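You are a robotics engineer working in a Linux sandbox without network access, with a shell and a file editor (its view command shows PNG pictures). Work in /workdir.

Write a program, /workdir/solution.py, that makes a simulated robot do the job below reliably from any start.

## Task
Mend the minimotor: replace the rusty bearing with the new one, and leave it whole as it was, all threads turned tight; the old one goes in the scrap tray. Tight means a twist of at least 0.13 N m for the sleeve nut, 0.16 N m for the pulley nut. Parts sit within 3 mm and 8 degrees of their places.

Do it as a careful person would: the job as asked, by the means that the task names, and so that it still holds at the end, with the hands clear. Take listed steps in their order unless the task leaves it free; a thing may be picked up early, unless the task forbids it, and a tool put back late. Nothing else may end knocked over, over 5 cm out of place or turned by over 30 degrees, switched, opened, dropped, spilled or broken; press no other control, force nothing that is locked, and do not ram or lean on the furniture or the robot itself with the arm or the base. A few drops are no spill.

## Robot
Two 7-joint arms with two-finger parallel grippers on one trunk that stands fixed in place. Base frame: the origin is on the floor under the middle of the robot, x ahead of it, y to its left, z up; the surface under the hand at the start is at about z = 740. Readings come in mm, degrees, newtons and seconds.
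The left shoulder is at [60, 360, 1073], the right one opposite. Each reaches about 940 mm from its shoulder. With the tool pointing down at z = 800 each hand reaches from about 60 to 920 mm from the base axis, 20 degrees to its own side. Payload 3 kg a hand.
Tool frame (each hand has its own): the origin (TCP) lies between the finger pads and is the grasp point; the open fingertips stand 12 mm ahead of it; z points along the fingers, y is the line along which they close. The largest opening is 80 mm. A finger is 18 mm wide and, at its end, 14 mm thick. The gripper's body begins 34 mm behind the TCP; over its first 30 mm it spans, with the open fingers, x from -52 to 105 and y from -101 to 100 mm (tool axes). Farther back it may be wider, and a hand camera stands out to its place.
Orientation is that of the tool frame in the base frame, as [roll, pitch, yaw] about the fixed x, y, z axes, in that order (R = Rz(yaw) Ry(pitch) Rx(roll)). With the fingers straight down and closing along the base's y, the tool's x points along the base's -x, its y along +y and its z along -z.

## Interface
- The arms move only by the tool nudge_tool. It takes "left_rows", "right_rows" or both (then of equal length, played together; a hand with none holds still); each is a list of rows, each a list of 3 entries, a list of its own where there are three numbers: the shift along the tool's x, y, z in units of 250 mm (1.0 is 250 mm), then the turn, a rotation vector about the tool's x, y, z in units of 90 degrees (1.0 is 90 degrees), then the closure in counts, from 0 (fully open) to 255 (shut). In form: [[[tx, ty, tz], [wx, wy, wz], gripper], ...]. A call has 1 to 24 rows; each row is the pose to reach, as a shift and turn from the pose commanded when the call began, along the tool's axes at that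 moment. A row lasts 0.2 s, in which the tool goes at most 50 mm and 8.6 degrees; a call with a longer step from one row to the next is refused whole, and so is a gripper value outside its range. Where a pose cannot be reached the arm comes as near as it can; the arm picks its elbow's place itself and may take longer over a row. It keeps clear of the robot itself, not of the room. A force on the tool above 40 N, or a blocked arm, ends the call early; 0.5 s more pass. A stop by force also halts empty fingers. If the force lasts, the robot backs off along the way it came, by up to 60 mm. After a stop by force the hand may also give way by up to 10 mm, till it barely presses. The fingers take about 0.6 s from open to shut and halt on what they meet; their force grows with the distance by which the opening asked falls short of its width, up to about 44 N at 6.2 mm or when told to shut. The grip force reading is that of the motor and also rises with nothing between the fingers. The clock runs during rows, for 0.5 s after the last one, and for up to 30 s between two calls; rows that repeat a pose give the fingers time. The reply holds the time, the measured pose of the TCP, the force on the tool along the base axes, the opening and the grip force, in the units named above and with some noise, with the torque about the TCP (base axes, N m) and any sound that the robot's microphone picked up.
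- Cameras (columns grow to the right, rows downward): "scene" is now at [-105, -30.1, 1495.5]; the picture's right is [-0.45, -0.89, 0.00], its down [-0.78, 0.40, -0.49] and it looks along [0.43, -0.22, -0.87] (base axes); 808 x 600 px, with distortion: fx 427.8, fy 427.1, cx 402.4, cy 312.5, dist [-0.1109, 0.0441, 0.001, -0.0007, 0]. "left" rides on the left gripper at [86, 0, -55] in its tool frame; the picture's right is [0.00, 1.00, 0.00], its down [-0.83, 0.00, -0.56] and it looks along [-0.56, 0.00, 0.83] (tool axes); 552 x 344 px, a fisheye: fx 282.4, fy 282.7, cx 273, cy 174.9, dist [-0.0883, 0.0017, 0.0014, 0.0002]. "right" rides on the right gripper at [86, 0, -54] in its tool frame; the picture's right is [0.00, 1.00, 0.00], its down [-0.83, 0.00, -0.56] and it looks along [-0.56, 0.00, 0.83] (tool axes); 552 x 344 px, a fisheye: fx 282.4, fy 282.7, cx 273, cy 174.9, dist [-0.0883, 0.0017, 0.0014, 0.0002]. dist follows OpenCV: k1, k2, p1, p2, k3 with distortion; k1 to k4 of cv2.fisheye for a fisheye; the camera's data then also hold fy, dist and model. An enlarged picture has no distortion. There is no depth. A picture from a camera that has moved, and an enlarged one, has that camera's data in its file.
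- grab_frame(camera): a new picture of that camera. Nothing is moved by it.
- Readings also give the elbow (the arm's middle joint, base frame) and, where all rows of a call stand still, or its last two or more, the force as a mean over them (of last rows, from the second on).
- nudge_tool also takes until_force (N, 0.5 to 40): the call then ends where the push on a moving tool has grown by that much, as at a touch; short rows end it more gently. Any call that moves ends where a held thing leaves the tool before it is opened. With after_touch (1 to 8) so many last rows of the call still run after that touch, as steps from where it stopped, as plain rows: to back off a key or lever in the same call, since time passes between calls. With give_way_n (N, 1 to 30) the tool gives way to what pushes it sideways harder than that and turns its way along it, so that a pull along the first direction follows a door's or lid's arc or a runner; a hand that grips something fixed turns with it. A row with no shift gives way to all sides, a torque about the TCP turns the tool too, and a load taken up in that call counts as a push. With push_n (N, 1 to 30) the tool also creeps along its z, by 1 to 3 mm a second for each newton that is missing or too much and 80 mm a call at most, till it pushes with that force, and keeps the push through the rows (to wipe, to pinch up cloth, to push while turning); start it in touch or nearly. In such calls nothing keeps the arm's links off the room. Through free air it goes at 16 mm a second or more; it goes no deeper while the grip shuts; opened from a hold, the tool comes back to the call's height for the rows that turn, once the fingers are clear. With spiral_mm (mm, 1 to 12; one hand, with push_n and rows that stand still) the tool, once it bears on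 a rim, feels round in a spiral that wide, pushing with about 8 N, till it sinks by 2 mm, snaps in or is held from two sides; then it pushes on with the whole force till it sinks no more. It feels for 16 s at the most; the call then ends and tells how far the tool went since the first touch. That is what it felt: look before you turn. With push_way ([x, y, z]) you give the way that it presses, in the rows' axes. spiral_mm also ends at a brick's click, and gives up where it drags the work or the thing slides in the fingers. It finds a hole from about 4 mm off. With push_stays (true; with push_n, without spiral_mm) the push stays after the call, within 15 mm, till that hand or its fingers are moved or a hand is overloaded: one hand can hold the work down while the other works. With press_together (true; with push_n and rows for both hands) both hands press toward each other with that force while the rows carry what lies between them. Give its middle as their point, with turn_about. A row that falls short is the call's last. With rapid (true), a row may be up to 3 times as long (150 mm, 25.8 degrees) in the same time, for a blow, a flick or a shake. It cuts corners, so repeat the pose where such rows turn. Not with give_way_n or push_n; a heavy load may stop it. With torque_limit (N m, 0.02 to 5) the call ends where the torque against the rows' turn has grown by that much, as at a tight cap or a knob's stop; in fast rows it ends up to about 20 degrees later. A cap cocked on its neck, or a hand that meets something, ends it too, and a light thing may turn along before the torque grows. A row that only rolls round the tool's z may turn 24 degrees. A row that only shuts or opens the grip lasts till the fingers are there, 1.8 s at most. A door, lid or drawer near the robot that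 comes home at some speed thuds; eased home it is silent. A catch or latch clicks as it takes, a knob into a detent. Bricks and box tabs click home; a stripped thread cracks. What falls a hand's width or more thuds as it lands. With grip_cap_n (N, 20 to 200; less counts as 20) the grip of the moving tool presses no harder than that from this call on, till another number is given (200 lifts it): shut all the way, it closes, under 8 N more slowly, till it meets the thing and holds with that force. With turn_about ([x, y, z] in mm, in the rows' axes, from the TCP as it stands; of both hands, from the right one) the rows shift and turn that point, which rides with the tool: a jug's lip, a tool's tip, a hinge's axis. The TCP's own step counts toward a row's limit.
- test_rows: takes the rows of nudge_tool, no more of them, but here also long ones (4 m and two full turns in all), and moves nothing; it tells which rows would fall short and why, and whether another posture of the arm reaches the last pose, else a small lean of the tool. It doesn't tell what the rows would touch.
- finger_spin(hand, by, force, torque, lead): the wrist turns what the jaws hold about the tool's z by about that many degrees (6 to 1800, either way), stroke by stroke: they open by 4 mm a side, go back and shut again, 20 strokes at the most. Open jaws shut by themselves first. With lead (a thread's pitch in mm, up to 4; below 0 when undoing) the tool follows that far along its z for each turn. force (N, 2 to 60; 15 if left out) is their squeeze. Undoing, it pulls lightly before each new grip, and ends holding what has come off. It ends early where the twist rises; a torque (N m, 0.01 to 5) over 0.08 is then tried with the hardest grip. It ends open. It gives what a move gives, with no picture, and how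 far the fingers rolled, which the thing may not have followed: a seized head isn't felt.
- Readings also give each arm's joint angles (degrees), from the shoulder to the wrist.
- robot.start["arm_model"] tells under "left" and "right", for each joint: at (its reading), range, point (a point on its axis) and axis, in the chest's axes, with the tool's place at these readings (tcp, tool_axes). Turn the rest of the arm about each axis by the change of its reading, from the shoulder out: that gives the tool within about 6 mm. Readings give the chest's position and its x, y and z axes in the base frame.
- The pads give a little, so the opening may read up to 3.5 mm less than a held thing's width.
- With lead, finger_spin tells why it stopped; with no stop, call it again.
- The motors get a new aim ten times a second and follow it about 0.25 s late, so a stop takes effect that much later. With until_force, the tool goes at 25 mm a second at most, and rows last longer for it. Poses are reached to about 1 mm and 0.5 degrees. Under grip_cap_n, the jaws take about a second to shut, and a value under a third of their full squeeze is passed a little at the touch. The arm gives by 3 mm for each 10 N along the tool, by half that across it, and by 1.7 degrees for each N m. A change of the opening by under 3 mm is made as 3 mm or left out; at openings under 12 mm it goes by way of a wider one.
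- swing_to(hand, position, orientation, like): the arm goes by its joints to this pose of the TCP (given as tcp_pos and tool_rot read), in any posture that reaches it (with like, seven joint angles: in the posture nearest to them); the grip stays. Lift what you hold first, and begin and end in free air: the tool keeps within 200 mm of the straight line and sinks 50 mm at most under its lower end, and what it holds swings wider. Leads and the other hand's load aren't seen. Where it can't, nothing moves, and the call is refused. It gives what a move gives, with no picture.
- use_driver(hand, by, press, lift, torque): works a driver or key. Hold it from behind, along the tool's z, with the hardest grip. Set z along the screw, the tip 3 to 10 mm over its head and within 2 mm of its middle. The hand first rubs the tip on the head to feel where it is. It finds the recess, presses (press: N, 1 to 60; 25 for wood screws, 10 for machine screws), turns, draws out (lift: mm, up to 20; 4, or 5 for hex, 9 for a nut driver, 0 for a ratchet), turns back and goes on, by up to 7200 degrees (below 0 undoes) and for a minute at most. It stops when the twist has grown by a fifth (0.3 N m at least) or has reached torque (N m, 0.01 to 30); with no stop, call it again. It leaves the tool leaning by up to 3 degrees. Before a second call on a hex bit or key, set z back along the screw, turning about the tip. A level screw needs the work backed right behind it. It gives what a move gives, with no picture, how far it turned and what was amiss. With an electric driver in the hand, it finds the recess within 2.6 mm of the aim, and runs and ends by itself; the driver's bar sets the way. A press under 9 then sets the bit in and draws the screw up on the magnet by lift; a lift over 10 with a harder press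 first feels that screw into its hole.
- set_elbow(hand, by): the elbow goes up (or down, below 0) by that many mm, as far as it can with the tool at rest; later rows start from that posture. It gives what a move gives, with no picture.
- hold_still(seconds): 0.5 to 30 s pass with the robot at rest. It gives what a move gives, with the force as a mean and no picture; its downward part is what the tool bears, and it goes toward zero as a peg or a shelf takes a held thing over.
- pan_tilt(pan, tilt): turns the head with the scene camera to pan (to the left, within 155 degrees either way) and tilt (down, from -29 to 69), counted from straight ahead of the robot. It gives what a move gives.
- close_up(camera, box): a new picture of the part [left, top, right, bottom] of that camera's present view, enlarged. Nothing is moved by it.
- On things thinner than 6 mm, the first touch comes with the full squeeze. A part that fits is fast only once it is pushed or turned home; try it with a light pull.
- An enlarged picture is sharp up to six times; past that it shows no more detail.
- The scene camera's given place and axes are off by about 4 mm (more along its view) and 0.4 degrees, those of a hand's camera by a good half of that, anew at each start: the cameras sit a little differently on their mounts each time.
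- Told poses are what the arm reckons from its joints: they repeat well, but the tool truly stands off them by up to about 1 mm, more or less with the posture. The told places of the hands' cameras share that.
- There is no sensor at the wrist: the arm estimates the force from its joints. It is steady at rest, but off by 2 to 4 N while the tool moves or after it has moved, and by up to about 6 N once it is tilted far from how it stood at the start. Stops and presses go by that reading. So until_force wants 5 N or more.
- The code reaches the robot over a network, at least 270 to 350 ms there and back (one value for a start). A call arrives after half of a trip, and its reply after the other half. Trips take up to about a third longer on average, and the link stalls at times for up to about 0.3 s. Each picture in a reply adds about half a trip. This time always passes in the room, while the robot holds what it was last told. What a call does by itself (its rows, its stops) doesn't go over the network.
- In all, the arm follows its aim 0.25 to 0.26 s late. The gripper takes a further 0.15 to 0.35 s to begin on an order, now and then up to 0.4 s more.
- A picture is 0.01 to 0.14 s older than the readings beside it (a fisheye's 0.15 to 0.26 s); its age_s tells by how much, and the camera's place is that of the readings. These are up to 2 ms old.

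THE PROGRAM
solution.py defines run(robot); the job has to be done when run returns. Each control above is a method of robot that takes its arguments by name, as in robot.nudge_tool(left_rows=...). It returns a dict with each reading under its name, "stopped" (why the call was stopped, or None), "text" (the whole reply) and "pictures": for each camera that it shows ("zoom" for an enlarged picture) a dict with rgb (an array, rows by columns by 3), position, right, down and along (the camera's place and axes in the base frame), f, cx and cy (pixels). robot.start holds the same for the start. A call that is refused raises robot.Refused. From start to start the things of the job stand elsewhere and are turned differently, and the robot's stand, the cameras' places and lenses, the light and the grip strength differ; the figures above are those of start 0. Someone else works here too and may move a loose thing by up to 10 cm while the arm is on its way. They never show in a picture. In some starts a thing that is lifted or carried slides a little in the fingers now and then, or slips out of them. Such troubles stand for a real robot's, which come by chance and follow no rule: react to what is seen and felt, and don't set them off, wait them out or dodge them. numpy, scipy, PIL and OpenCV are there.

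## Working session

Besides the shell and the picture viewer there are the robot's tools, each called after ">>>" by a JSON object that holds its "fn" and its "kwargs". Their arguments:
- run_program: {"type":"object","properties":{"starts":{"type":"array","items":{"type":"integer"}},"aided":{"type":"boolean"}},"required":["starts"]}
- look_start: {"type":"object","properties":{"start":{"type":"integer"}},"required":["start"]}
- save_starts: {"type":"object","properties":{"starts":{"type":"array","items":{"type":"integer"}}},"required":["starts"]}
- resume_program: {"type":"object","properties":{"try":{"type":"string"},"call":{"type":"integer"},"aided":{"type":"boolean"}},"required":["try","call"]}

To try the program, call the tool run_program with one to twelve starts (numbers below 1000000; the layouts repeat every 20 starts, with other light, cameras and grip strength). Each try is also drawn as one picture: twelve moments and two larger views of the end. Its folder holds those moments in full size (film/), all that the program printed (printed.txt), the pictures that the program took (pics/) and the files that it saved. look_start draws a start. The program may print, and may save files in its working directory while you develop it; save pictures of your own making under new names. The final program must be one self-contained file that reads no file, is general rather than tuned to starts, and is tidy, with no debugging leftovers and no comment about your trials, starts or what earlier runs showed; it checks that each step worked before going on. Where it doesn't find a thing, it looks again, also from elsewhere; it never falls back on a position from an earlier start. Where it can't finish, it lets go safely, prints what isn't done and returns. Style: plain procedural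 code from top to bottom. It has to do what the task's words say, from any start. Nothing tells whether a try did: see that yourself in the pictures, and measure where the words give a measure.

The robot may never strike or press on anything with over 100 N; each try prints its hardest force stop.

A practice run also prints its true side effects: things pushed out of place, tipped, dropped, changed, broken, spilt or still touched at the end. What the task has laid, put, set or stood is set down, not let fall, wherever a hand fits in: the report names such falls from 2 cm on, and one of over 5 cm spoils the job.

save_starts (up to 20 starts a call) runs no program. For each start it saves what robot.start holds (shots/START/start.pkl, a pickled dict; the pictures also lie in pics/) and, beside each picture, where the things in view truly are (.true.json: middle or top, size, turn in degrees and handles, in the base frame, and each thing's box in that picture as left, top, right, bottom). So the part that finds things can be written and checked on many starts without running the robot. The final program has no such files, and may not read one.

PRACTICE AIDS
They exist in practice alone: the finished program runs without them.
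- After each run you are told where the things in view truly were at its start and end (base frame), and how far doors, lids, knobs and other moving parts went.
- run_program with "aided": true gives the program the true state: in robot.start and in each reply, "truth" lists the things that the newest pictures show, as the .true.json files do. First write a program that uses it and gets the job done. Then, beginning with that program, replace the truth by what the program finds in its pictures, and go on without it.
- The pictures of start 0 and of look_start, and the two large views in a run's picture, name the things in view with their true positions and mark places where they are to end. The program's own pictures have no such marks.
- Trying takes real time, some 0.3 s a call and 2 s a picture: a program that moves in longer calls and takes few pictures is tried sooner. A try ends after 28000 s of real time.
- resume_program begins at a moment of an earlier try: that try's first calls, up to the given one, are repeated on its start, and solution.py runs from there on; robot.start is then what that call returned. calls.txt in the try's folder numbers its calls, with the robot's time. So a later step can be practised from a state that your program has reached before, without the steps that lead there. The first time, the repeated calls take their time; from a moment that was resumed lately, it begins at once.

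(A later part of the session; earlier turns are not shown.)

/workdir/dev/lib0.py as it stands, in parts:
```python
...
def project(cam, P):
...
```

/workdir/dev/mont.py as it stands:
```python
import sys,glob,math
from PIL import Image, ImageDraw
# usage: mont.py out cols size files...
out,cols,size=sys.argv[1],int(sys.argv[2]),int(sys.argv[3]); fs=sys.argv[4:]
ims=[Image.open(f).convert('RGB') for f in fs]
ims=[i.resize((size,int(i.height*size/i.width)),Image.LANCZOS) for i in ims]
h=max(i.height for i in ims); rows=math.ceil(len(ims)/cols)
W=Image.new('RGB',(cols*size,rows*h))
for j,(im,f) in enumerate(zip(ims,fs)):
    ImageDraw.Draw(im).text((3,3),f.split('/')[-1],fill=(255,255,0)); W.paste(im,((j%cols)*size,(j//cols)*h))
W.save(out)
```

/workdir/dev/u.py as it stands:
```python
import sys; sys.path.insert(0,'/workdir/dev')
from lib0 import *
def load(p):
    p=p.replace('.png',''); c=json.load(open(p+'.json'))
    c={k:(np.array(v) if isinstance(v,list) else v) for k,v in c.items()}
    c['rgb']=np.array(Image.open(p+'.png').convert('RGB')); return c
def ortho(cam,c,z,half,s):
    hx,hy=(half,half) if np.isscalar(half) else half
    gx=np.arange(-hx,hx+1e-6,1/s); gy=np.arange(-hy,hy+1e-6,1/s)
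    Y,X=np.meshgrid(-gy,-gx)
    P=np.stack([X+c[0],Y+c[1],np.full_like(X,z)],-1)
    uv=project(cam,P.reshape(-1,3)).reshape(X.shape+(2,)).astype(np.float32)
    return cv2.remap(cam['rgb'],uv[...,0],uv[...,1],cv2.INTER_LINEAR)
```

>>> {"fn": "run_program", "kwargs": {"starts": [0,1,4,6], "aided": true}}

```text
start 0: the program ran to its end; ended at 99 s after 50 calls; force stops 0; side effects: rebuild top is still touched; picture: runs/011_start0/film.png
truly, at the start (base frame, mm): end shield middle [455.0, -5.0, 871.0], turned -90.0 degrees; drive pulley middle [455.0, -5.0, 911.0], turned -90.0 degrees; new bearing middle [338.0, -190.0, 763.0], turned 171.0 degrees; sleeve nut middle [455.0, 40.0, 885.0], turned -90.0 degrees; sleeve nut middle [455.0, -50.0, 885.0], turned -90.0 degrees; pulley nut middle [455.0, -5.0, 931.0], turned -90.0 degrees; rebuild scrap top [450.0, -260.0, 761.0], turned -90.0 degrees; minimotor leaflet middle [742.0, -201.0, 873.0], turned -96.0 degrees; minimotor body middle [467.0, -5.0, 846.0], turned -90.0 degrees; scrap tray middle [450.0, -260.0, 768.0], turned -90.0 degrees; bearing kit board middle [445.0, -5.0, 763.0], turned -90.0 degrees
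truly, at the end (base frame, mm): end shield middle [455.0, -5.0, 871.0], turned -90.0 degrees; drive pulley middle [455.0, -5.0, 911.0], turned -90.0 degrees; new bearing middle [338.0, -190.0, 763.0], turned 171.0 degrees; sleeve nut middle [455.0, 40.0, 885.0], turned -90.0 degrees; sleeve nut middle [455.0, -50.0, 885.0], turned -90.0 degrees; pulley nut middle [455.0, -5.0, 943.0], turned 121.0 degrees; rebuild scrap top [450.0, -260.0, 761.0], turned -90.0 degrees; minimotor body middle [467.0, -5.0, 846.0], turned -90.0 degrees; bearing kit board middle [445.0, -5.0, 763.0], turned -90.0 degrees; scrap tray middle [450.0, -260.0, 768.0], turned -90.0 degrees; minimotor leaflet middle [742.0, -201.0, 873.0], turned -96.0 degrees
 t 40.8 [453.7, -4.9, 937.0] [-180.0, 0.0, -34.0] F [1.5, 0.4, 3.5] M [-0.18, 0.04, 0.02] w 35.8 g 0.0 stop None [': [70.0, -290.0]'] []
strokes t 46.9 [454.6, -5.8, 938.3] [-179.9, 0.0, -34.7] F [0.4, -0.6, 3.0] M [0.07, -0.02, 0.0] w 36.1 g 0.0 stop None [': [70.0, -290.0]'] []
     drive pulley [455.0, -5.0, 911.0] [56.0, 56.0, 24.0] -90.0 0 [899.0, 923.0] 
     pulley nut [455.0, -5.0, 932.0] [28.0, 28.0, 14.0] 173.0 0 [925.0, 939.0] 
strokes t 54.0 [454.9, -4.9, 938.9] [180.0, 0.1, -34.4] F [1.6, -0.2, 1.0] M [-0.09, 0.08, -0.07] w 36.2 g 0.1 stop None [': [70.0, -290.0]'] []
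strokes t 60.2 [454.4, -5.2, 939.8] [-179.9, 0.1, -34.3] F [1.1, 1.0, 3.3] M [-0.23, 0.06, -0.06] w 35.9 g 0.1 stop None [': [40.0, -290.0]'] []
strokes t 66.4 [454.7, -4.9, 941.1] [-179.8, -0.2, -34.5] F [2.5, -0.5, 2.9] M [-0.15, 0.33, 0.01] w 36.6 g 0.1 stop None [': [40.0, -290.0]'] []
strokes t 73.1 [454.6, -5.1, 942.0] [180.0, 0.0, -34.5] F [-0.4, 0.5, 1.2] M [-0.09, -0.13, -0.02] w 36.0 g 0.1 stop None [': [40.0, -290.0]'] []
strokes t 79.4 [454.8, -4.8, 942.7] [179.9, 0.0, -34.7] F [0.0, -1.2, 1.9] M [0.13, -0.06, -0.01] w 36.2 g 0.1 stop None [': [40.0, -290.0]'] []
strokes t 85.8 [454.7, -5.0, 943.2] [-179.9, -0.1, -34.5] F [1.2, -0.7, 3.2] M [0.11, 0.01, 0.06] w 36.1 g 0.0 stop None [': [40.0, -290.0]'] []
strokes t 92.2 [454.3, -5.1, 944.5] [-179.9, 0.0, -34.7] F [2.7, 0.3, 1.9] M [-0.03, 0.3, -0.02] w 36.6 g 0.0 stop None [': [40.0, -290.0]'] []
     drive pulley [455.0, -5.0, 911.0] [56.0, 56.0, 24.0] -90.0 1 [899.0, 924.0] 
     pulley nut [455.0, -5.0, 939.0] [28.0, 28.0, 14.0] -143.0 0 [932.0, 946.0] 
strokes t 96.3 [454.6, -4.6, 944.8] [-179.9, -0.1, -130.0] F [0.3, -0.4, 3.8] M [-0.02, 0.03, -0.05] w 26.6 g 43.5 stop None [': [340.0, -20.0]'] []
     drive pulley [455.0, -5.0, 911.0] [56.0, 56.0, 24.0] -90.0 1 [899.0, 924.0] 
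     pulley nut [455.0, -5.0, 939.0] [28.0, 28.0, 14.0] 121.0 0 [932.0, 946.0] 
 t 97.9 [454.8, -4.6, 948.4] [-179.9, -0.1, -130.2] F [2.1, -1.5, 2.2] M [0.11, 0.19, -0.08] w 26.6 g 44.1 stop None [': [340.0, -20.0]'] []
     drive pulley [455.0, -5.0, 911.0] [56.0, 56.0, 24.0] -90.0 1 [899.0, 924.0] 
     pulley nut [455.0, -5.0, 943.0] [28.0, 28.0, 14.0] 121.0 0 [936.0, 950.0]

start 1: the program ran to its end; ended at 95 s after 50 calls; force stops 0; side effects: rebuild top is still touched; picture: runs/011_start1/film.png
truly, at the start (base frame, mm): end shield middle [505.0, 45.0, 871.0], turned -90.0 degrees; drive pulley middle [505.0, 45.0, 911.0], turned -90.0 degrees; new bearing middle [430.0, -131.0, 763.0], turned 150.0 degrees; sleeve nut middle [505.0, 90.0, 885.0], turned -90.0 degrees; sleeve nut middle [505.0, 0.0, 885.0], turned -90.0 degrees; pulley nut middle [505.0, 45.0, 931.0], turned -90.0 degrees; rebuild scrap top [538.0, -117.0, 761.0], turned -175.0 degrees; scrap tray middle [538.0, -117.0, 768.0], turned -175.0 degrees; minimotor leaflet middle [799.0, -124.0, 873.0], turned -85.0 degrees; minimotor body middle [517.0, 45.0, 846.0], turned -90.0 degrees
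truly, at the end (base frame, mm): end shield middle [505.0, 45.0, 871.0], turned -90.0 degrees; drive pulley middle [505.0, 45.0, 911.0], turned -90.0 degrees; new bearing middle [430.0, -131.0, 763.0], turned 150.0 degrees; sleeve nut middle [505.0, 90.0, 885.0], turned -90.0 degrees; sleeve nut middle [505.0, 0.0, 885.0], turned -90.0 degrees; pulley nut middle [505.0, 45.0, 944.0], turned 122.0 degrees; rebuild scrap top [538.0, -117.0, 761.0], turned -175.0 degrees; minimotor body middle [517.0, 45.0, 846.0], turned -90.0 degrees; bearing kit board middle [495.0, 45.0, 763.0], turned -90.0 degrees; scrap tray middle [538.0, -117.0, 768.0], turned -175.0 degrees; minimotor leaflet middle [799.0, -124.0, 873.0], turned -85.0 degrees
 t 38.8 [504.5, 45.0, 937.4] [-179.9, 0.3, -33.9] F [1.4, -0.1, 0.4] M [0.14, 0.04, -0.04] w 36.3 g 0.0 stop None [': [70.0, -300.0]'] []
strokes t 44.8 [505.2, 45.0, 938.1] [-179.9, -0.2, -34.5] F [0.4, -0.6, -1.8] M [0.15, -0.05, -0.03] w 36.1 g 0.0 stop None [': [70.0, -290.0]'] []
     drive pulley [505.0, 45.0, 911.0] [56.0, 56.0, 24.0] -90.0 0 [899.0, 923.0] 
     pulley nut [505.0, 45.0, 932.0] [28.0, 28.0, 14.0] 172.0 0 [925.0, 939.0] 
strokes t 51.2 [504.9, 44.7, 938.4] [-179.9, -0.2, -34.4] F [-0.6, -2.1, -1.3] M [0.22, -0.24, -0.04] w 36.1 g 0.1 stop None [': [70.0, -290.0]'] []
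strokes t 57.5 [504.9, 44.6, 940.2] [-179.9, -0.1, -34.5] F [0.0, -0.4, -1.1] M [0.27, -0.15, -0.02] w 36.5 g 0.0 stop None [': [70.0, -290.0]'] []
strokes t 64.3 [504.8, 45.2, 940.7] [-179.9, -0.1, -34.4] F [-0.6, -0.6, -1.5] M [0.23, -0.09, 0.06] w 36.5 g 0.1 stop None [': [70.0, -290.0]'] []
strokes t 70.5 [504.8, 44.8, 942.0] [-179.9, 0.0, -34.6] F [-0.1, -1.4, -1.9] M [0.36, -0.11, -0.08] w 36.0 g 0.0 stop None [': [70.0, -290.0]'] []
strokes t 76.9 [504.7, 44.6, 942.5] [180.0, -0.1, -34.2] F [-0.9, -1.4, -2.3] M [0.3, -0.12, -0.15] w 36.3 g 0.0 stop None [': [70.0, -290.0]'] []
strokes t 83.0 [504.7, 44.6, 943.6] [179.9, 0.0, -34.5] F [-0.1, 0.0, -0.9] M [0.06, -0.09, 0.02] w 36.1 g 0.1 stop None [': [70.0, -290.0]'] []
strokes t 89.4 [505.4, 44.3, 944.4] [-179.9, 0.1, -34.5] F [-0.3, -0.6, -0.2] M [0.14, -0.24, -0.11] w 36.5 g 0.1 stop None [': [70.0, -290.0]'] []
     drive pulley [505.0, 45.0, 911.0] [56.0, 56.0, 24.0] -90.0 0 [899.0, 924.0] 
     pulley nut [505.0, 45.0, 939.0] [28.0, 28.0, 14.0] -142.0 0 [932.0, 946.0] 
strokes t 93.4 [504.8, 44.8, 945.5] [179.9, 0.0, -130.0] F [0.7, -0.9, -1.1] M [0.17, -0.05, -0.01] w 26.6 g 46.6 stop None [': [300.0, -30.0]'] []
     drive pulley [505.0, 45.0, 911.0] [56.0, 56.0, 24.0] -90.0 0 [899.0, 924.0] 
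     pulley nut [505.0, 45.0, 940.0] [28.0, 28.0, 14.0] 122.0 0 [933.0, 947.0] 
 t 94.8 [504.8, 44.9, 949.3] [180.0, 0.0, -130.0] F [0.2, -0.4, -1.5] M [0.18, -0.14, -0.02] w 26.6 g 47.2 stop None [': [300.0, -30.0]'] []
     drive pulley [505.0, 45.0, 911.0] [56.0, 56.0, 24.0] -90.0 0 [899.0, 924.0] 
     pulley nut [505.0, 45.0, 944.0] [28.0, 28.0, 14.0] 122.0 0 [937.0, 951.0]

start 4: the program ran to its end; ended at 97 s after 50 calls; force stops 0; side effects: rebuild top is still touched; picture: runs/011_start4/film.png
truly, at the start (base frame, mm): end shield middle [455.0, 195.0, 871.0], turned -90.0 degrees; drive pulley middle [455.0, 195.0, 911.0], turned -90.0 degrees; new bearing middle [498.0, 68.0, 763.0], turned -71.0 degrees; sleeve nut middle [455.0, 240.0, 885.0], turned -90.0 degrees; sleeve nut middle [455.0, 150.0, 885.0], turned -90.0 degrees; pulley nut middle [455.0, 195.0, 931.0], turned -90.0 degrees; rebuild scrap top [450.0, -60.0, 761.0], turned -90.0 degrees
truly, at the end (base frame, mm): end shield middle [455.0, 195.0, 871.0], turned -90.0 degrees; drive pulley middle [455.0, 195.0, 911.0], turned -90.0 degrees; new bearing middle [498.0, 68.0, 763.0], turned -70.0 degrees; sleeve nut middle [455.0, 240.0, 885.0], turned -90.0 degrees; sleeve nut middle [455.0, 150.0, 885.0], turned -90.0 degrees; pulley nut middle [455.0, 195.0, 939.0], turned 125.0 degrees; rebuild scrap top [450.0, -60.0, 761.0], turned -90.0 degrees; minimotor body middle [467.0, 195.0, 846.0], turned -90.0 degrees; bearing kit board middle [445.0, 195.0, 763.0], turned -90.0 degrees; scrap tray middle [450.0, -60.0, 768.0], turned -90.0 degrees; minimotor leaflet middle [762.0, 31.0, 873.0], turned -84.0 degrees
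 t 39.9 [455.7, 194.8, 936.4] [-179.9, -0.1, -33.9] F [-0.1, -0.8, 3.0] M [0.07, -0.27, 0.2] w 36.6 g 0.1 stop None [': [20.0, -310.0]'] []
strokes t 46.1 [455.1, 194.5, 937.6] [180.0, -0.2, -34.6] F [-1.6, -1.5, 0.7] M [0.02, -0.24, 0.03] w 36.2 g 0.0 stop None [': [20.0, -310.0]'] []
     drive pulley [455.0, 195.0, 911.0] [56.0, 56.0, 24.0] -90.0 0 [899.0, 923.0] 
     pulley nut [455.0, 195.0, 932.0] [28.0, 28.0, 14.0] 175.0 0 [925.0, 939.0] 
strokes t 53.1 [455.0, 194.4, 938.5] [179.9, 0.0, -34.4] F [-0.3, -1.9, 0.6] M [0.13, -0.06, 0.04] w 36.2 g 0.1 stop None [': [20.0, -310.0]'] []
strokes t 59.5 [454.8, 194.9, 939.6] [-179.9, 0.0, -34.4] F [-0.3, -2.8, 0.3] M [0.34, -0.03, 0.06] w 36.0 g 0.0 stop None [': [20.0, -310.0]'] []
strokes t 65.7 [454.9, 195.4, 940.3] [179.9, 0.0, -34.5] F [-0.5, -0.9, 1.0] M [0.06, -0.06, -0.01] w 36.6 g 0.1 stop None [': [20.0, -310.0]'] []
strokes t 72.1 [454.8, 194.5, 941.1] [-179.9, -0.1, -34.4] F [-2.7, -0.4, 0.6] M [0.01, -0.22, 0.03] w 36.7 g 0.1 stop None [': [20.0, -310.0]'] []
strokes t 78.4 [455.0, 194.6, 942.0] [180.0, 0.0, -34.3] F [-0.2, -0.5, 1.6] M [0.01, -0.04, 0.09] w 36.1 g 0.1 stop None [': [20.0, -310.0]'] []
strokes t 84.6 [455.2, 194.1, 942.9] [-179.7, -0.1, -34.2] F [0.3, -2.3, 1.2] M [0.14, 0.01, -0.01] w 36.2 g 0.0 stop None [': [20.0, -310.0]'] []
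strokes t 90.8 [455.0, 194.6, 943.7] [179.8, -0.1, -34.5] F [0.2, -1.1, 1.6] M [0.04, 0.04, 0.05] w 36.1 g 0.0 stop None [': [20.0, -310.0]'] []
     drive pulley [455.0, 195.0, 911.0] [56.0, 56.0, 24.0] -90.0 0 [899.0, 924.0] 
     pulley nut [455.0, 195.0, 939.0] [28.0, 28.0, 14.0] -135.0 0 [932.0, 946.0] 
strokes t 95.1 [454.9, 194.9, 944.5] [179.8, 0.2, -129.8] F [-0.9, -1.8, -0.6] M [0.15, 0.04, 0.03] w 26.6 g 40.7 stop None [': [280.0, -50.0]'] []
     drive pulley [455.0, 195.0, 911.0] [56.0, 56.0, 24.0] -90.0 0 [899.0, 924.0] 
     pulley nut [455.0, 195.0, 940.0] [28.0, 28.0, 14.0] 128.0 0 [933.0, 947.0] 
 t 96.6 [454.9, 194.9, 948.8] [179.8, 0.2, -129.9] F [-1.5, -1.6, -1.0] M [0.11, -0.17, -0.05] w 27.3 g 0.0 stop None [': [280.0, -50.0]'] []
     drive pulley [455.0, 195.0, 911.0] [56.0, 56.0, 24.0] -90.0 0 [899.0, 924.0] 
     pulley nut [455.0, 195.0, 939.0] [28.0, 28.0, 14.0] 125.0 0 [932.0, 946.0]

start 6: the program ran to its end; ended at 99 s after 50 calls; force stops 0; side effects: rebuild top is still touched; picture: runs/011_start6/film.png
truly, at the start (base frame, mm): end shield middle [555.0, 145.0, 871.0], turned -90.0 degrees; drive pulley middle [555.0, 145.0, 911.0], turned -90.0 degrees; new bearing middle [564.0, 16.0, 763.0], turned -102.0 degrees; sleeve nut middle [555.0, 190.0, 885.0], turned -90.0 degrees; sleeve nut middle [555.0, 100.0, 885.0], turned -90.0 degrees; pulley nut middle [555.0, 145.0, 931.0], turned -90.0 degrees; rebuild scrap top [444.0, -21.0, 761.0], turned -33.0 degrees; minimotor body middle [567.0, 145.0, 846.0], turned -90.0 degrees
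truly, at the end (base frame, mm): end shield middle [555.0, 144.0, 871.0], turned -90.0 degrees; drive pulley middle [555.0, 144.0, 911.0], turned -90.0 degrees; new bearing middle [564.0, 16.0, 763.0], turned -102.0 degrees; sleeve nut middle [555.0, 189.0, 885.0], turned -90.0 degrees; sleeve nut middle [555.0, 99.0, 885.0], turned -90.0 degrees; pulley nut middle [555.0, 144.0, 944.0], turned 125.0 degrees; rebuild scrap top [444.0, -21.0, 761.0], turned -33.0 degrees; minimotor body middle [567.0, 144.0, 846.0], turned -90.0 degrees; bearing kit board middle [545.0, 145.0, 763.0], turned -90.0 degrees; scrap tray middle [444.0, -21.0, 768.0], turned -33.0 degrees; minimotor leaflet middle [835.0, -28.0, 873.0], turned -100.0 degrees
 t 41.6 [554.9, 145.4, 937.2] [-179.8, 0.2, -34.1] F [-1.1, 0.0, -0.1] M [0.06, 0.03, 0.03] w 35.9 g 0.1 stop None [': [20.0, -310.0]'] []
strokes t 47.9 [554.6, 144.8, 938.4] [180.0, 0.4, -34.2] F [-0.7, -0.4, -1.2] M [0.06, 0.01, -0.01] w 36.2 g 0.1 stop None [': [20.0, -310.0]'] []
     drive pulley [555.0, 145.0, 911.0] [56.0, 56.0, 24.0] -90.0 0 [899.0, 924.0] 
     pulley nut [555.0, 145.0, 932.0] [28.0, 28.0, 14.0] 174.0 0 [925.0, 939.0] 
strokes t 54.6 [554.7, 144.6, 938.9] [-179.7, 0.0, -34.7] F [-0.2, -0.7, -0.4] M [0.14, 0.09, 0.0] w 36.2 g 0.0 stop None [': [20.0, -310.0]'] []
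strokes t 60.9 [555.2, 144.9, 939.8] [-179.7, 0.1, -34.3] F [-0.7, 0.6, -1.0] M [-0.09, -0.05, -0.17] w 35.9 g 0.1 stop None [': [20.0, -310.0]'] []
strokes t 67.5 [554.9, 146.1, 940.4] [-180.0, -0.2, -34.5] F [-0.1, -1.2, -0.4] M [0.11, -0.01, 0.02] w 36.7 g 0.1 stop None [': [20.0, -310.0]'] []
strokes t 73.7 [555.0, 145.0, 941.5] [-179.8, -0.1, -34.4] F [0.0, 0.2, 0.9] M [0.01, 0.11, -0.13] w 35.9 g 0.0 stop None [': [20.0, -310.0]'] []
strokes t 79.9 [554.7, 145.6, 942.5] [-179.9, 0.1, -34.5] F [0.0, -1.4, -0.2] M [0.18, 0.22, 0.06] w 36.2 g 0.1 stop None [': [20.0, -310.0]'] []
strokes t 86.1 [555.2, 145.2, 942.9] [180.0, -0.1, -34.3] F [-0.3, -0.3, -1.4] M [0.0, 0.05, 0.07] w 36.2 g 0.1 stop None [': [20.0, -310.0]'] []
strokes t 92.6 [554.8, 145.6, 943.5] [179.9, 0.3, -34.3] F [-0.8, 0.2, -0.3] M [-0.02, -0.05, -0.02] w 35.9 g 0.1 stop None [': [20.0, -310.0]'] []
     drive pulley [555.0, 144.0, 911.0] [56.0, 56.0, 24.0] -90.0 0 [899.0, 924.0] 
     pulley nut [555.0, 144.0, 939.0] [28.0, 28.0, 14.0] -139.0 0 [932.0, 946.0] 
strokes t 96.8 [555.3, 145.2, 945.1] [179.9, 0.3, -129.8] F [-0.8, -0.6, -1.8] M [0.08, -0.05, -0.03] w 26.7 g 42.9 stop None [': [290.0, -40.0]'] []
     drive pulley [555.0, 144.0, 911.0] [56.0, 56.0, 24.0] -90.0 0 [899.0, 924.0] 
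     pulley nut [555.0, 144.0, 940.0] [28.0, 28.0, 14.0] 125.0 0 [933.0, 947.0] 
 t 98.3 [555.0, 145.3, 949.2] [179.9, 0.3, -130.0] F [0.1, 0.4, -3.1] M [-0.13, 0.06, -0.11] w 26.7 g 42.6 stop None [': [290.0, -40.0]'] []
     drive pulley [555.0, 144.0, 911.0] [56.0, 56.0, 24.0] -90.0 0 [899.0, 924.0] 
     pulley nut [555.0, 144.0, 944.0] [28.0, 28.0, 14.0] 125.0 0 [937.0, 951.0]
```

```bash
cd /workdir; ls runs/011_start0; python3 dev/mont.py view/a.png 5 320 runs/011_start0/pics/*zoom.png
```

```text
cal0.pkl
cal1.pkl
cal2.pkl
cal3.pkl
cal4.pkl
cal5.pkl
calls.txt
film
film.png
peg0a.pkl
peg1a.pkl
peg1b.pkl
peg2a.pkl
peg2b.pkl
peg3a.pkl
peg3b.pkl
pics
printed.txt
solution.py
```

View /workdir/view/a.png

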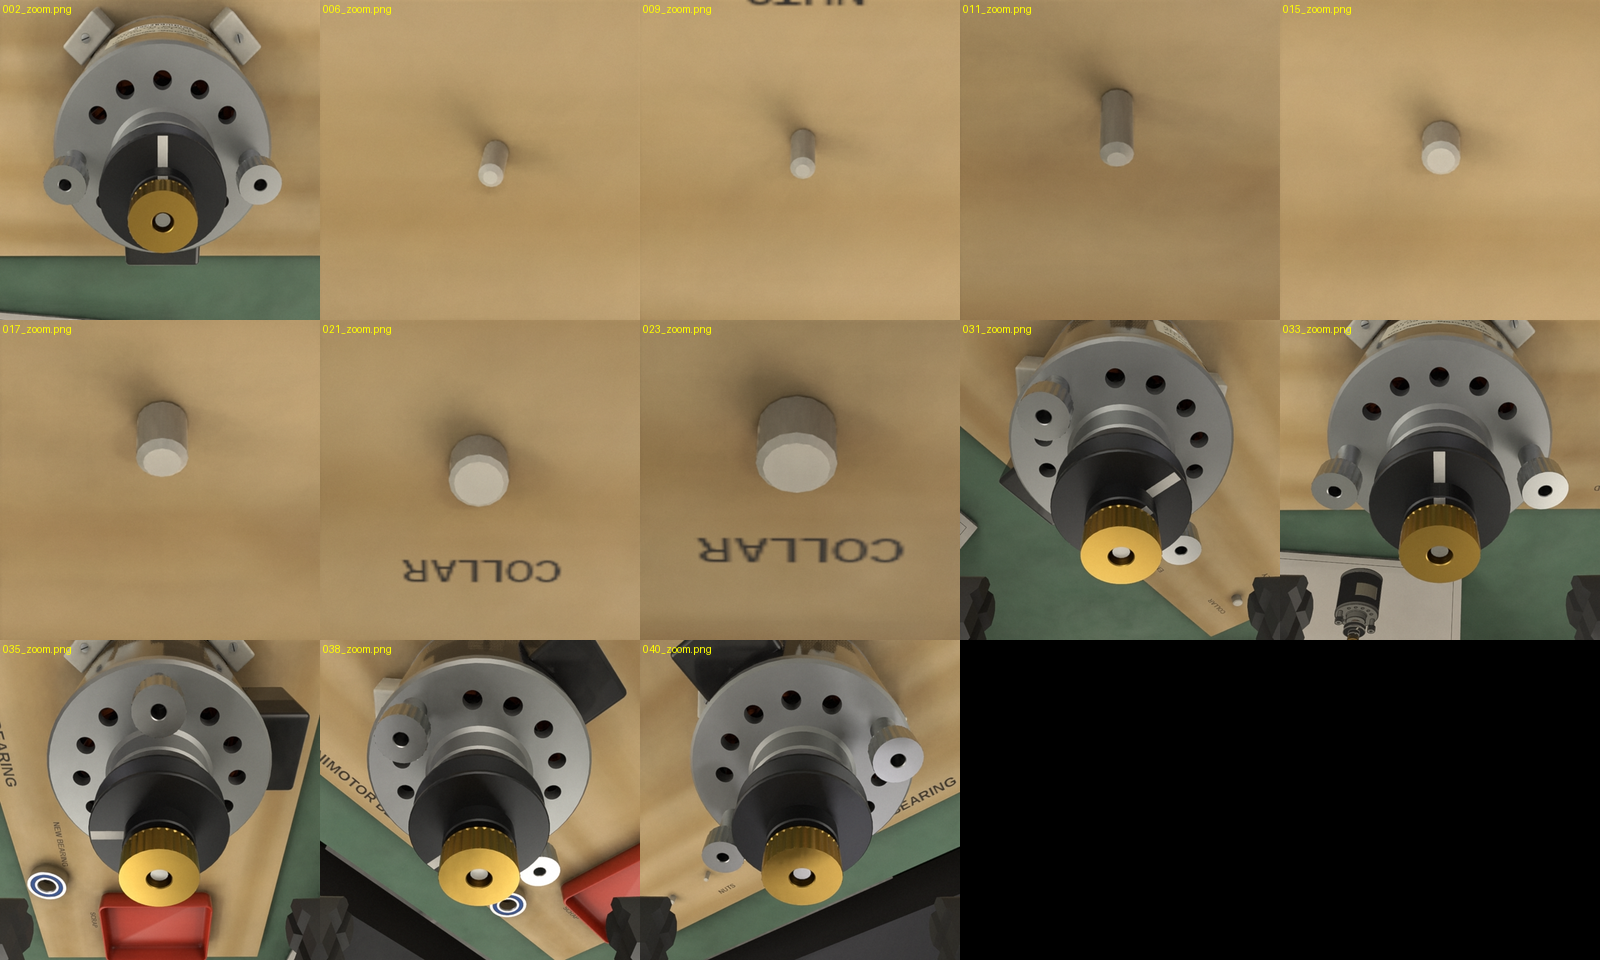

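```bash
cd /workdir
cat > dev/vis.py <<'E'
import sys; sys.path.insert(0,'/workdir/dev')
from u import *
from scipy.optimize import least_squares
from scipy.ndimage import map_coordinates
def rim(r, z, n=48, at=(0,0)):
    a = np.arange(n) * 2 * np.pi / n
    c, s, o = np.cos(a), np.sin(a), np.zeros(n)
    return np.stack([np.stack([at[0] + r * c, at[1] + r * s, o + z], -1), np.stack([-s, c, o], -1)], 1)
def gradients(pic, blur=1.2):
    key = ('grad', blur)
    if key not in pic:
        im = cv2.GaussianBlur(np.log(pic['rgb'].astype(np.float32) + 25), (0, 0), blur)
        gx, gy = cv2.Sobel(im, cv2.CV_32F, 1, 0) * blur / 8, cv2.Sobel(im, cv2.CV_32F, 0, 1) * blur / 8
        pic[key] = np.dstack([(gx * gx).mean(2), (gx * gy).mean(2), (gy * gy).mean(2)])
    return pic[key]
def sample(im, uv):
    sh = uv.shape[:-1]; uv = uv.reshape(-1, 2)
    return np.stack([map_coordinates(im[..., k], [uv[:, 1], uv[:, 0]], order=1) for k in range(im.shape[2])], -1).reshape(sh + (-1,))
def normals(pic, E):
    uv = project(pic, E[:, 0]); t = project(pic, E[:, 0] + 0.05 * E[:, 1]) - uv
    t /= np.linalg.norm(t, axis=1, keepdims=True) + 1e-12
    return uv, np.stack([t[:, 1], -t[:, 0]], -1)
def strength(G, n):
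    across = G[..., 0] * n[..., 0]**2 + 2 * G[..., 1] * n[..., 0] * n[..., 1] + G[..., 2] * n[..., 1]**2
    return across, G[..., 0] + G[..., 2] - across
def sweep(pic, E, shifts, blur=2.0):
    _, n = normals(pic, E)
    uv = project(pic, (E[None, :, 0] + shifts[:, None]).reshape(-1, 3)).reshape(len(shifts), -1, 2)
    a, b = strength(sample(gradients(pic, blur), uv), n[None])
    m = np.sqrt(a + b + 1e-12)
    return ((a - 3 * b).clip(0) / (a + b + 1e-12) * m / (m + 0.04)).mean(1)
def edges(pic, E, reach):
    uv, n = normals(pic, E)
    s = np.arange(-reach, reach + .01, .5)
    a, b = strength(sample(gradients(pic), uv[:, None] + s[None, :, None] * n[:, None]), n[:, None])
    e = np.sqrt((a - 3 * b).clip(0))
    pk = (e[:, 1:-1] >= e[:, :-2]) & (e[:, 1:-1] > e[:, 2:])
    k = (pk * e[:, 1:-1] * np.exp(-.5 * (s[1:-1] / reach)**2 * 2)).argmax(1) + 1
    i = np.arange(len(uv)); l, c, r = e[i, k - 1], e[i, k], e[i, k + 1]
    ok = pk[i, k - 1] & (c > 0.008)
    off = s[k] + .25 * (l - r) / np.minimum(l - 2 * c + r, -1e-9) * ok
    return uv + off[:, None] * n, n, ok * c / (c + 0.03)
def grid(half, step):
    g = np.arange(-half, half + 1e-6, step); X, Y = np.meshgrid(g, g)
    return np.stack([X.ravel(), Y.ravel(), 0 * X.ravel()], -1)
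def shift(E, p): E = E.copy(); E[:, 0] += p; return E
def circle(pic, P, r, search=4, step=.3, free=True):
    E = rim(r, 0); sh = grid(search, step) + P
    sc = sweep(pic, shift(E, P), sh - P); p = np.r_[sh[sc.argmax()][:2], r]
    for reach in (5, 3):
        uv, n, w = edges(pic, shift(rim(p[2], 0), [p[0], p[1], P[2]]), reach)
        f = lambda q: w * ((project(pic, rim(q[2] if free else r, 0)[:, 0] + [q[0], q[1], P[2]]) - uv) * n).sum(1)
        p = least_squares(f, p, loss='cauchy', f_scale=.5).x
    return p, sc.max(), ((np.abs(f(p)) < .7 * w) & (w > 0)).mean()
def draw(pic, E, col=(255,0,0), im=None):
    im = pic['rgb'].copy() if im is None else im
    for u, v in project(pic, E[:, 0]): cv2.circle(im, (int(round(u*8)), int(round(v*8))), 6, col, -1, cv2.LINE_AA, 3)
    return im
E
python3 - <<'E'
import sys; sys.path.insert(0,'/workdir/dev')
from vis import *
p=pickle.load(open('runs/011_start0/cal2.pkl','rb')); q=pickle.load(open('runs/011_start0/cal4.pkl','rb'))
print({k:v for k,v in p.items() if k not in('rgb','truth')})
ims=[]
for c in (p,q):
    im=ortho(c,(455,-5),869,60,6)
    for x in range(-60,61,10):
        for y in range(-60,61,10): cv2.circle(im,(int((60-y)*6),int((60-x)*6)),1,(0,255,0),-1)
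    ims.append(im)
Image.fromarray(np.hstack(ims)).save('view/a.png')
E
```

```text
{'position': array([ 367.9,   -4.7, 1018.1]), 'right': array([0.0044, 1.    , 0.0011]), 'down': array([ 0.8279, -0.0041,  0.5609]), 'along': array([ 0.5609, -0.0015, -0.8279]), 'f': 611.5, 'cx': 275.8, 'cy': 281.3, 'age_s': 0.203, 'tcp': array([454.5,  -5.2, 964.4]), 'R': array([[-9.99960400e-01,  8.72653550e-03, -1.74526191e-03],
       [ 8.72652221e-03,  9.99961923e-01,  1.52306699e-05],
       [ 1.74532837e-03, -1.22464871e-16, -9.99998477e-01]]), 'width': 80.0}
```

View /workdir/view/a.png

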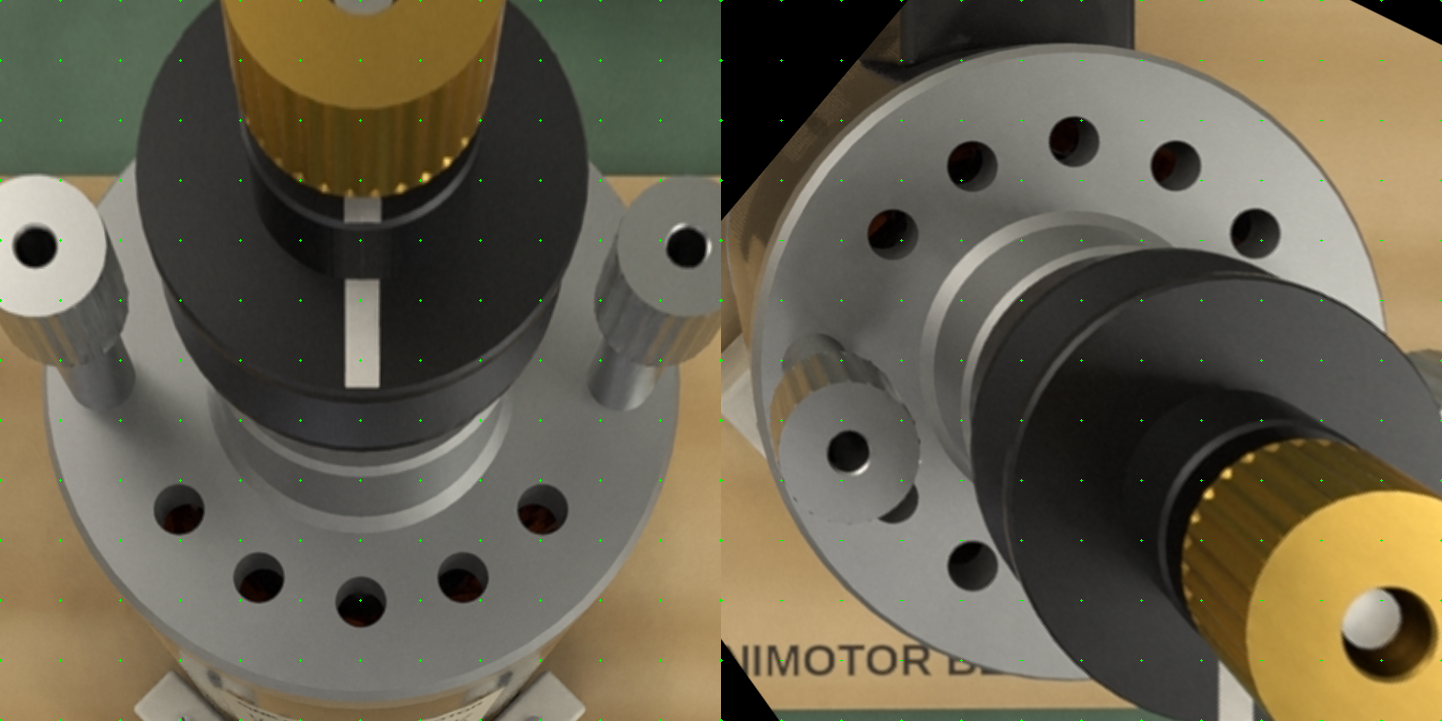

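```bash
cd /workdir; cat > dev/ba.py <<'E'
from vis import *
def fixed(pic, d):
    A = np.stack([pic['right'], pic['down'], pic['along']], 1)
    B = A @ Rot.from_rotvec(d[3:6], degrees=True).as_matrix()
    q = dict(pic); q.update(position=pic['position'] + A @ d[:3], right=B[:, 0], down=B[:, 1], along=B[:, 2]); return q
def placed(E, p, yaw=0):
    return shift(E @ Rot.from_euler('z', yaw, degrees=True).as_matrix().T, p)
def model(m):
    L = [rim(m[0], 869, 16, (s * m[1] * np.cos(a), m[1] * np.sin(a))) for s in (1, -1) for a in np.radians(m[2]) * np.arange(-2, 3)]
    L += [rim(m[3], m[4], 64)]
    L += [rim(m[5], m[6], 24, (0, s * 45)) for s in (1, -1)]
    return np.concatenate(L)
M0 = np.array([4.2, 38.5, 26, 14, 938, 10, 901])
def calibrate(pics, M, freemodel=False, m0=M0):
    for p in pics: gradients(p); gradients(p, 2.0)
    E = model(m0); obs = []
    for p in pics:
        sh = np.concatenate([grid(7, .4) + [0,0,z] for z in (-3,0,3)]); sc = sweep(p, placed(E, M), sh); q = np.r_[M + sh[sc.argmax()], 0]
        for reach in (8, 4, 3):
            uv, n, w = edges(p, placed(E, q[:3], q[3]), reach)
            f = lambda q: w * ((project(p, placed(E, q[:3], q[3])[:, 0]) - uv) * n).sum(1)
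            q = least_squares(f, q, loss='cauchy', f_scale=.7).x
        obs.append((uv, n, w))
    x = np.r_[np.zeros(6), M, 0, m0 if freemodel else []]
    def world(x): return placed(model(x[10:]) if freemodel else E, x[6:9], x[9])
    def res(x):
        W = world(x)[:, 0]
        return np.concatenate([w * ((project(fixed(p, x), W) - uv) * n).sum(1) for p, (uv, n, w) in zip(pics, obs)] + [x[:3] / 2.5, x[3:6] / .25, [x[8] * 2]])
    x = least_squares(res, x, loss='cauchy', f_scale=3).x
    for it in range(2):
        x = least_squares(res, x, loss='cauchy', f_scale=.5).x
        obs = [edges(fixed(p, x), world(x), 3) for p in pics]
    return x, res(x), world(x)
if __name__ == '__main__':
    np.set_printoptions(precision=2, suppress=True, linewidth=200)
    for s in (0, 1, 4, 6):
        pics = [pickle.load(open(f'runs/011_start{s}/cal{k}.pkl', 'rb')) for k in range(6)]
        M = np.array([t for t in pics[0]['truth'] if t['name'] == 'pulley nut'][0]['centre'][:2] + [0.])
        x, r, W = calibrate(pics, M, True)
        r = r[:-7].reshape(6, -1)
        print(s, x[:6], x[6:9] - M, x[9], x[10:], [round(float(np.median(np.abs(q[q != 0]))),2) for q in r])
        for p in pics:
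            c, sc, ok = circle(fixed(p, x), np.r_[x[6:8], x[14] + x[8]], 14, 1); print('   ', c[:2] - x[6:8], c[2], round(sc,2), round(ok,2))
        pickle.dump(x, open(f'dev/cal{s}.pkl', 'wb'))
        if s == 1: Image.fromarray(np.hstack([draw(fixed(p, x), W) for p in pics[::2]])).save('view/a.png')
E
time python3 dev/ba.py
```

```text
0 [-53.33  16.     3.35  -0.11  20.93 -30.84] [-1.59  0.08  0.04] 37.33381354815471 [  4.29  39.04  27.    13.8  938.61   9.77 900.98] [0.21, 0.95, 0.35, 0.17, 0.26, 0.2]
    [-0.02  0.09] 13.853775101939599 0.75 0.83
    [0.38 0.17] 13.819155696022367 0.77 0.96
    [-0.19 -0.12] 13.734971838780744 0.69 0.9
    [ 0.05 -0.04] 13.803182191703293 0.75 0.98
    [ 0.13 -0.05] 13.75402450510531 0.63 0.85
    [ 0.03 -0.08] 13.780499570114856 0.61 0.88
1 [ 1.27  0.09  1.55  0.15  0.12 -0.01] [-0.14 -1.29 -0.05] -0.028902280608751017 [  4.31  39.07  26.93  13.81 938.45   9.77 900.67] [0.23, 0.65, 0.34, 0.28, 0.32, 0.75]
    [0.01 0.13] 13.824288872132936 0.75 0.85
    [0.1  0.12] 13.717732929145553 0.74 0.98
    [-0.3   0.24] 13.67330342344302 0.68 0.92
    [-0.09 -0.01] 13.84982451140151 0.77 1.0
    [-0.   -0.11] 13.87240653261091 0.72 0.96
    [0.5  0.03] 13.73639942159549 0.61 0.88
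4 [-0.31  0.35  2.03  0.22  0.05  0.04] [-0.76 -0.34  0.03] -0.1234507730757366 [  4.3   39.08  27.03  13.78 938.83   9.77 901.18] [0.24, 0.36, 0.22, 0.26, 0.34, 0.38]
    [0.03 0.04] 13.8470290151092 0.76 0.88
    [0.04 0.01] 13.834234948840274 0.77 0.96
    [-0.1  -0.06] 13.71162141337581 0.69 0.9
    [0.02 0.07] 13.7325932111788 0.7 0.98
    [-0.03 -0.16] 13.738038317029185 0.74 0.94
    [-0.16 -0.26] 13.81255783963353 0.74 0.94
6 [ 1.17 -0.92  3.67 -0.11  0.05 -0.36] [-0.23  0.37  0.04] 0.5265558489951786 [  4.36  38.95  27.04  13.78 938.38   9.75 900.91] [0.17, 0.36, 0.32, 0.37, 0.18, 0.26]
    [-0.01  0.03] 13.79149237020367 0.73 0.85
    [ 0.1  -0.02] 13.755000200298166 0.76 0.98
    [-0.07 -0.08] 13.73877010722943 0.65 0.88
    [0.06 0.32] 13.715742449370074 0.68 0.98
    [ 0.01 -0.05] 13.775697678272458 0.76 1.0
    [-0.17 -0.07] 13.808144015783077 0.71 0.92
real	0m6.817s
user	0m10.832s
sys	0m0.391s
```

View /workdir/view/a.png

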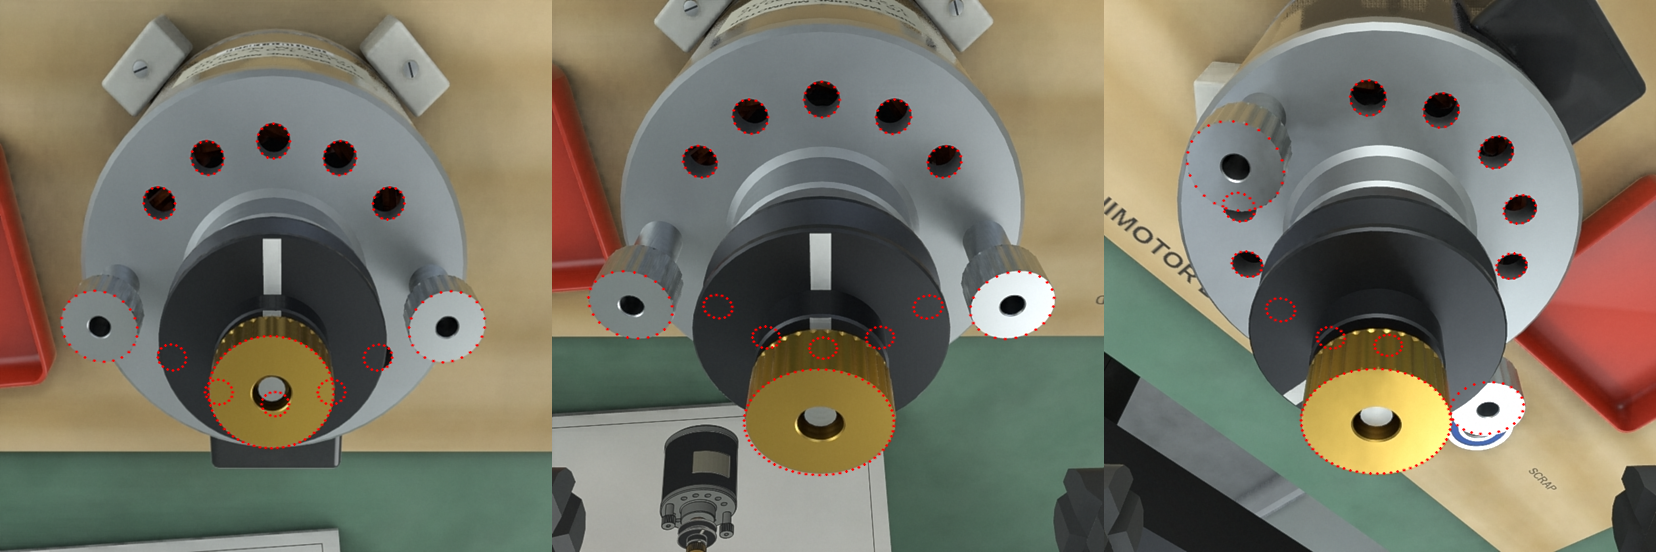

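```bash
cd /workdir; cat >> dev/vis.py <<'E'
def fixed(pic, d):
    A = np.stack([pic['right'], pic['down'], pic['along']], 1)
    B = A @ Rot.from_rotvec(d[3:6], degrees=True).as_matrix()
    q = dict(pic); q.update(position=pic['position'] + A @ d[:3], right=B[:, 0], down=B[:, 1], along=B[:, 2]); return q
def placed(E, p, yaw=0):
    return shift(E @ Rot.from_euler('z', yaw, degrees=True).as_matrix().T, p)
def adjust(scene, x, sigma, reaches=(6, 3, 3), x0=None):
    """scene(x) -> [(pic, edges)]"""
    x = np.array(x, float); x0 = x.copy() if x0 is None else x0; sigma = np.array(sigma, float)
    for reach in reaches:
        seen = [edges(p, E, reach) for p, E in scene(x)]
        uv, n, w = (np.concatenate(k) for k in zip(*seen))
        miss = lambda x: ((np.concatenate([project(p, E[:, 0]) for p, E in scene(x)]) - uv) * n).sum(1)
        r = miss(x)
        J = np.stack([(miss(x + 0.01 * e) - r) / 0.01 for e in np.eye(len(x))], 1)
        dx = np.zeros(len(x))
        for scale in (reach / 2, reach / 4, .7, .5, .5):
            k = w / (1 + ((r + J @ dx) / scale)**2) / 4
            dx = -np.linalg.solve(J.T @ (J * k[:, None]) + np.diag(sigma**-2.), J.T @ (k * r) + (x - x0) / sigma**2)
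        x = x + dx
    r = r + J @ dx
    return x, np.mean((np.abs(r) < .8) & (w > 0))
E
cat > dev/ba.py <<'E'
from vis import *
VENTS = np.concatenate([rim(4.3, 869, 16, (s * 39.05 * np.cos(a), 39.05 * np.sin(a))) for s in (1, -1) for a in np.radians(27) * np.arange(-2, 3)])
WHOLE = np.concatenate([VENTS, rim(13.8, 938.5, 64)] + [rim(9.77, 901, 24, (0, s * 45)) for s in (1, -1)])
def calibrate(pics, M):
    for p in pics: gradients(p); gradients(p, 2.0)
    E = WHOLE; fits = []
    for p in pics:
        sh = np.concatenate([grid(7, .4) + [0,0,z] for z in (-3,0,3)]); sc = sweep(p, placed(E, M), sh)
        q, g = adjust(lambda q: [(p, placed(E, q[:3], q[3]))], np.r_[M + sh[sc.argmax()], 0], [5,5,5,5], (8,4,3))
        fits.append(project(p, placed(E, q[:3], q[3])[::8, 0]))
    sig = np.r_[2.5,2.5,2.5,.25,.25,.25,50,50,1,10]; x0 = np.r_[np.zeros(6), M, 0]
    x = least_squares(lambda x: np.concatenate([(project(fixed(p, x), placed(E, x[6:9], x[9])[::8, 0]) - f).ravel() / 3 for p, f in zip(pics, fits)] + [(x - x0) / sig]), x0).x
    return adjust(lambda x: [(fixed(p, x), placed(E, x[6:9], x[9])) for p in pics], x, sig, (4, 3), x0)
if __name__ == '__main__':
    np.set_printoptions(precision=2, suppress=True, linewidth=200)
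    ims=[]
    for s in (0, 1, 4, 6):
        L = lambda n: pickle.load(open(f'runs/011_start{s}/{n}.pkl', 'rb'))
        pics = [L(f'cal{k}') for k in range(6)]
        M = np.array([t for t in pics[0]['truth'] if t['name'] == 'pulley nut'][0]['centre'][:2] + [0.])
        x, g = calibrate(pics, M)
        print(s, x[:6], x[6:9] - M, x[9], g)
        pickle.dump(x, open(f'dev/cal{s}.pkl', 'wb'))
        row=[]
        for k,(pg,r,h) in enumerate([((-92,130),2.3,769),((-92,182),2.3,769),((-98,240),3.4,766),((60,280),5.4,766)]):
            ps=[fixed(L(f'peg{k}{c}'),x) for c in ('a' if k==0 else 'ab')]
            for p in ps: row.append(ortho(p,M[:2]+pg,757,15,7))
        ims.append(np.hstack(row))
    Image.fromarray(np.vstack(ims)).save('view/a.png')
E
time python3 dev/ba.py
```

```text
0 [ 0.48  0.53 -5.95 -0.17 -0.11 -0.11] [-1.5   0.25 -0.77] 0.1006530130036225 0.5520833333333334
1 [1.34 0.13 1.32 0.11 0.1  0.03] [-0.13 -1.29  0.1 ] -0.09430952693337367 0.5300245098039216
4 [-0.3   0.2   2.08  0.15  0.05  0.04] [-0.75 -0.34  0.28] -0.1382550845844859 0.6409313725490197
6 [ 1.58 -0.64  3.07 -0.1  -0.11 -0.12] [-0.23  0.37  0.46] 0.2446721653346684 0.6274509803921569
real	0m5.423s
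user	0m7.693s
sys	0m0.444s
```

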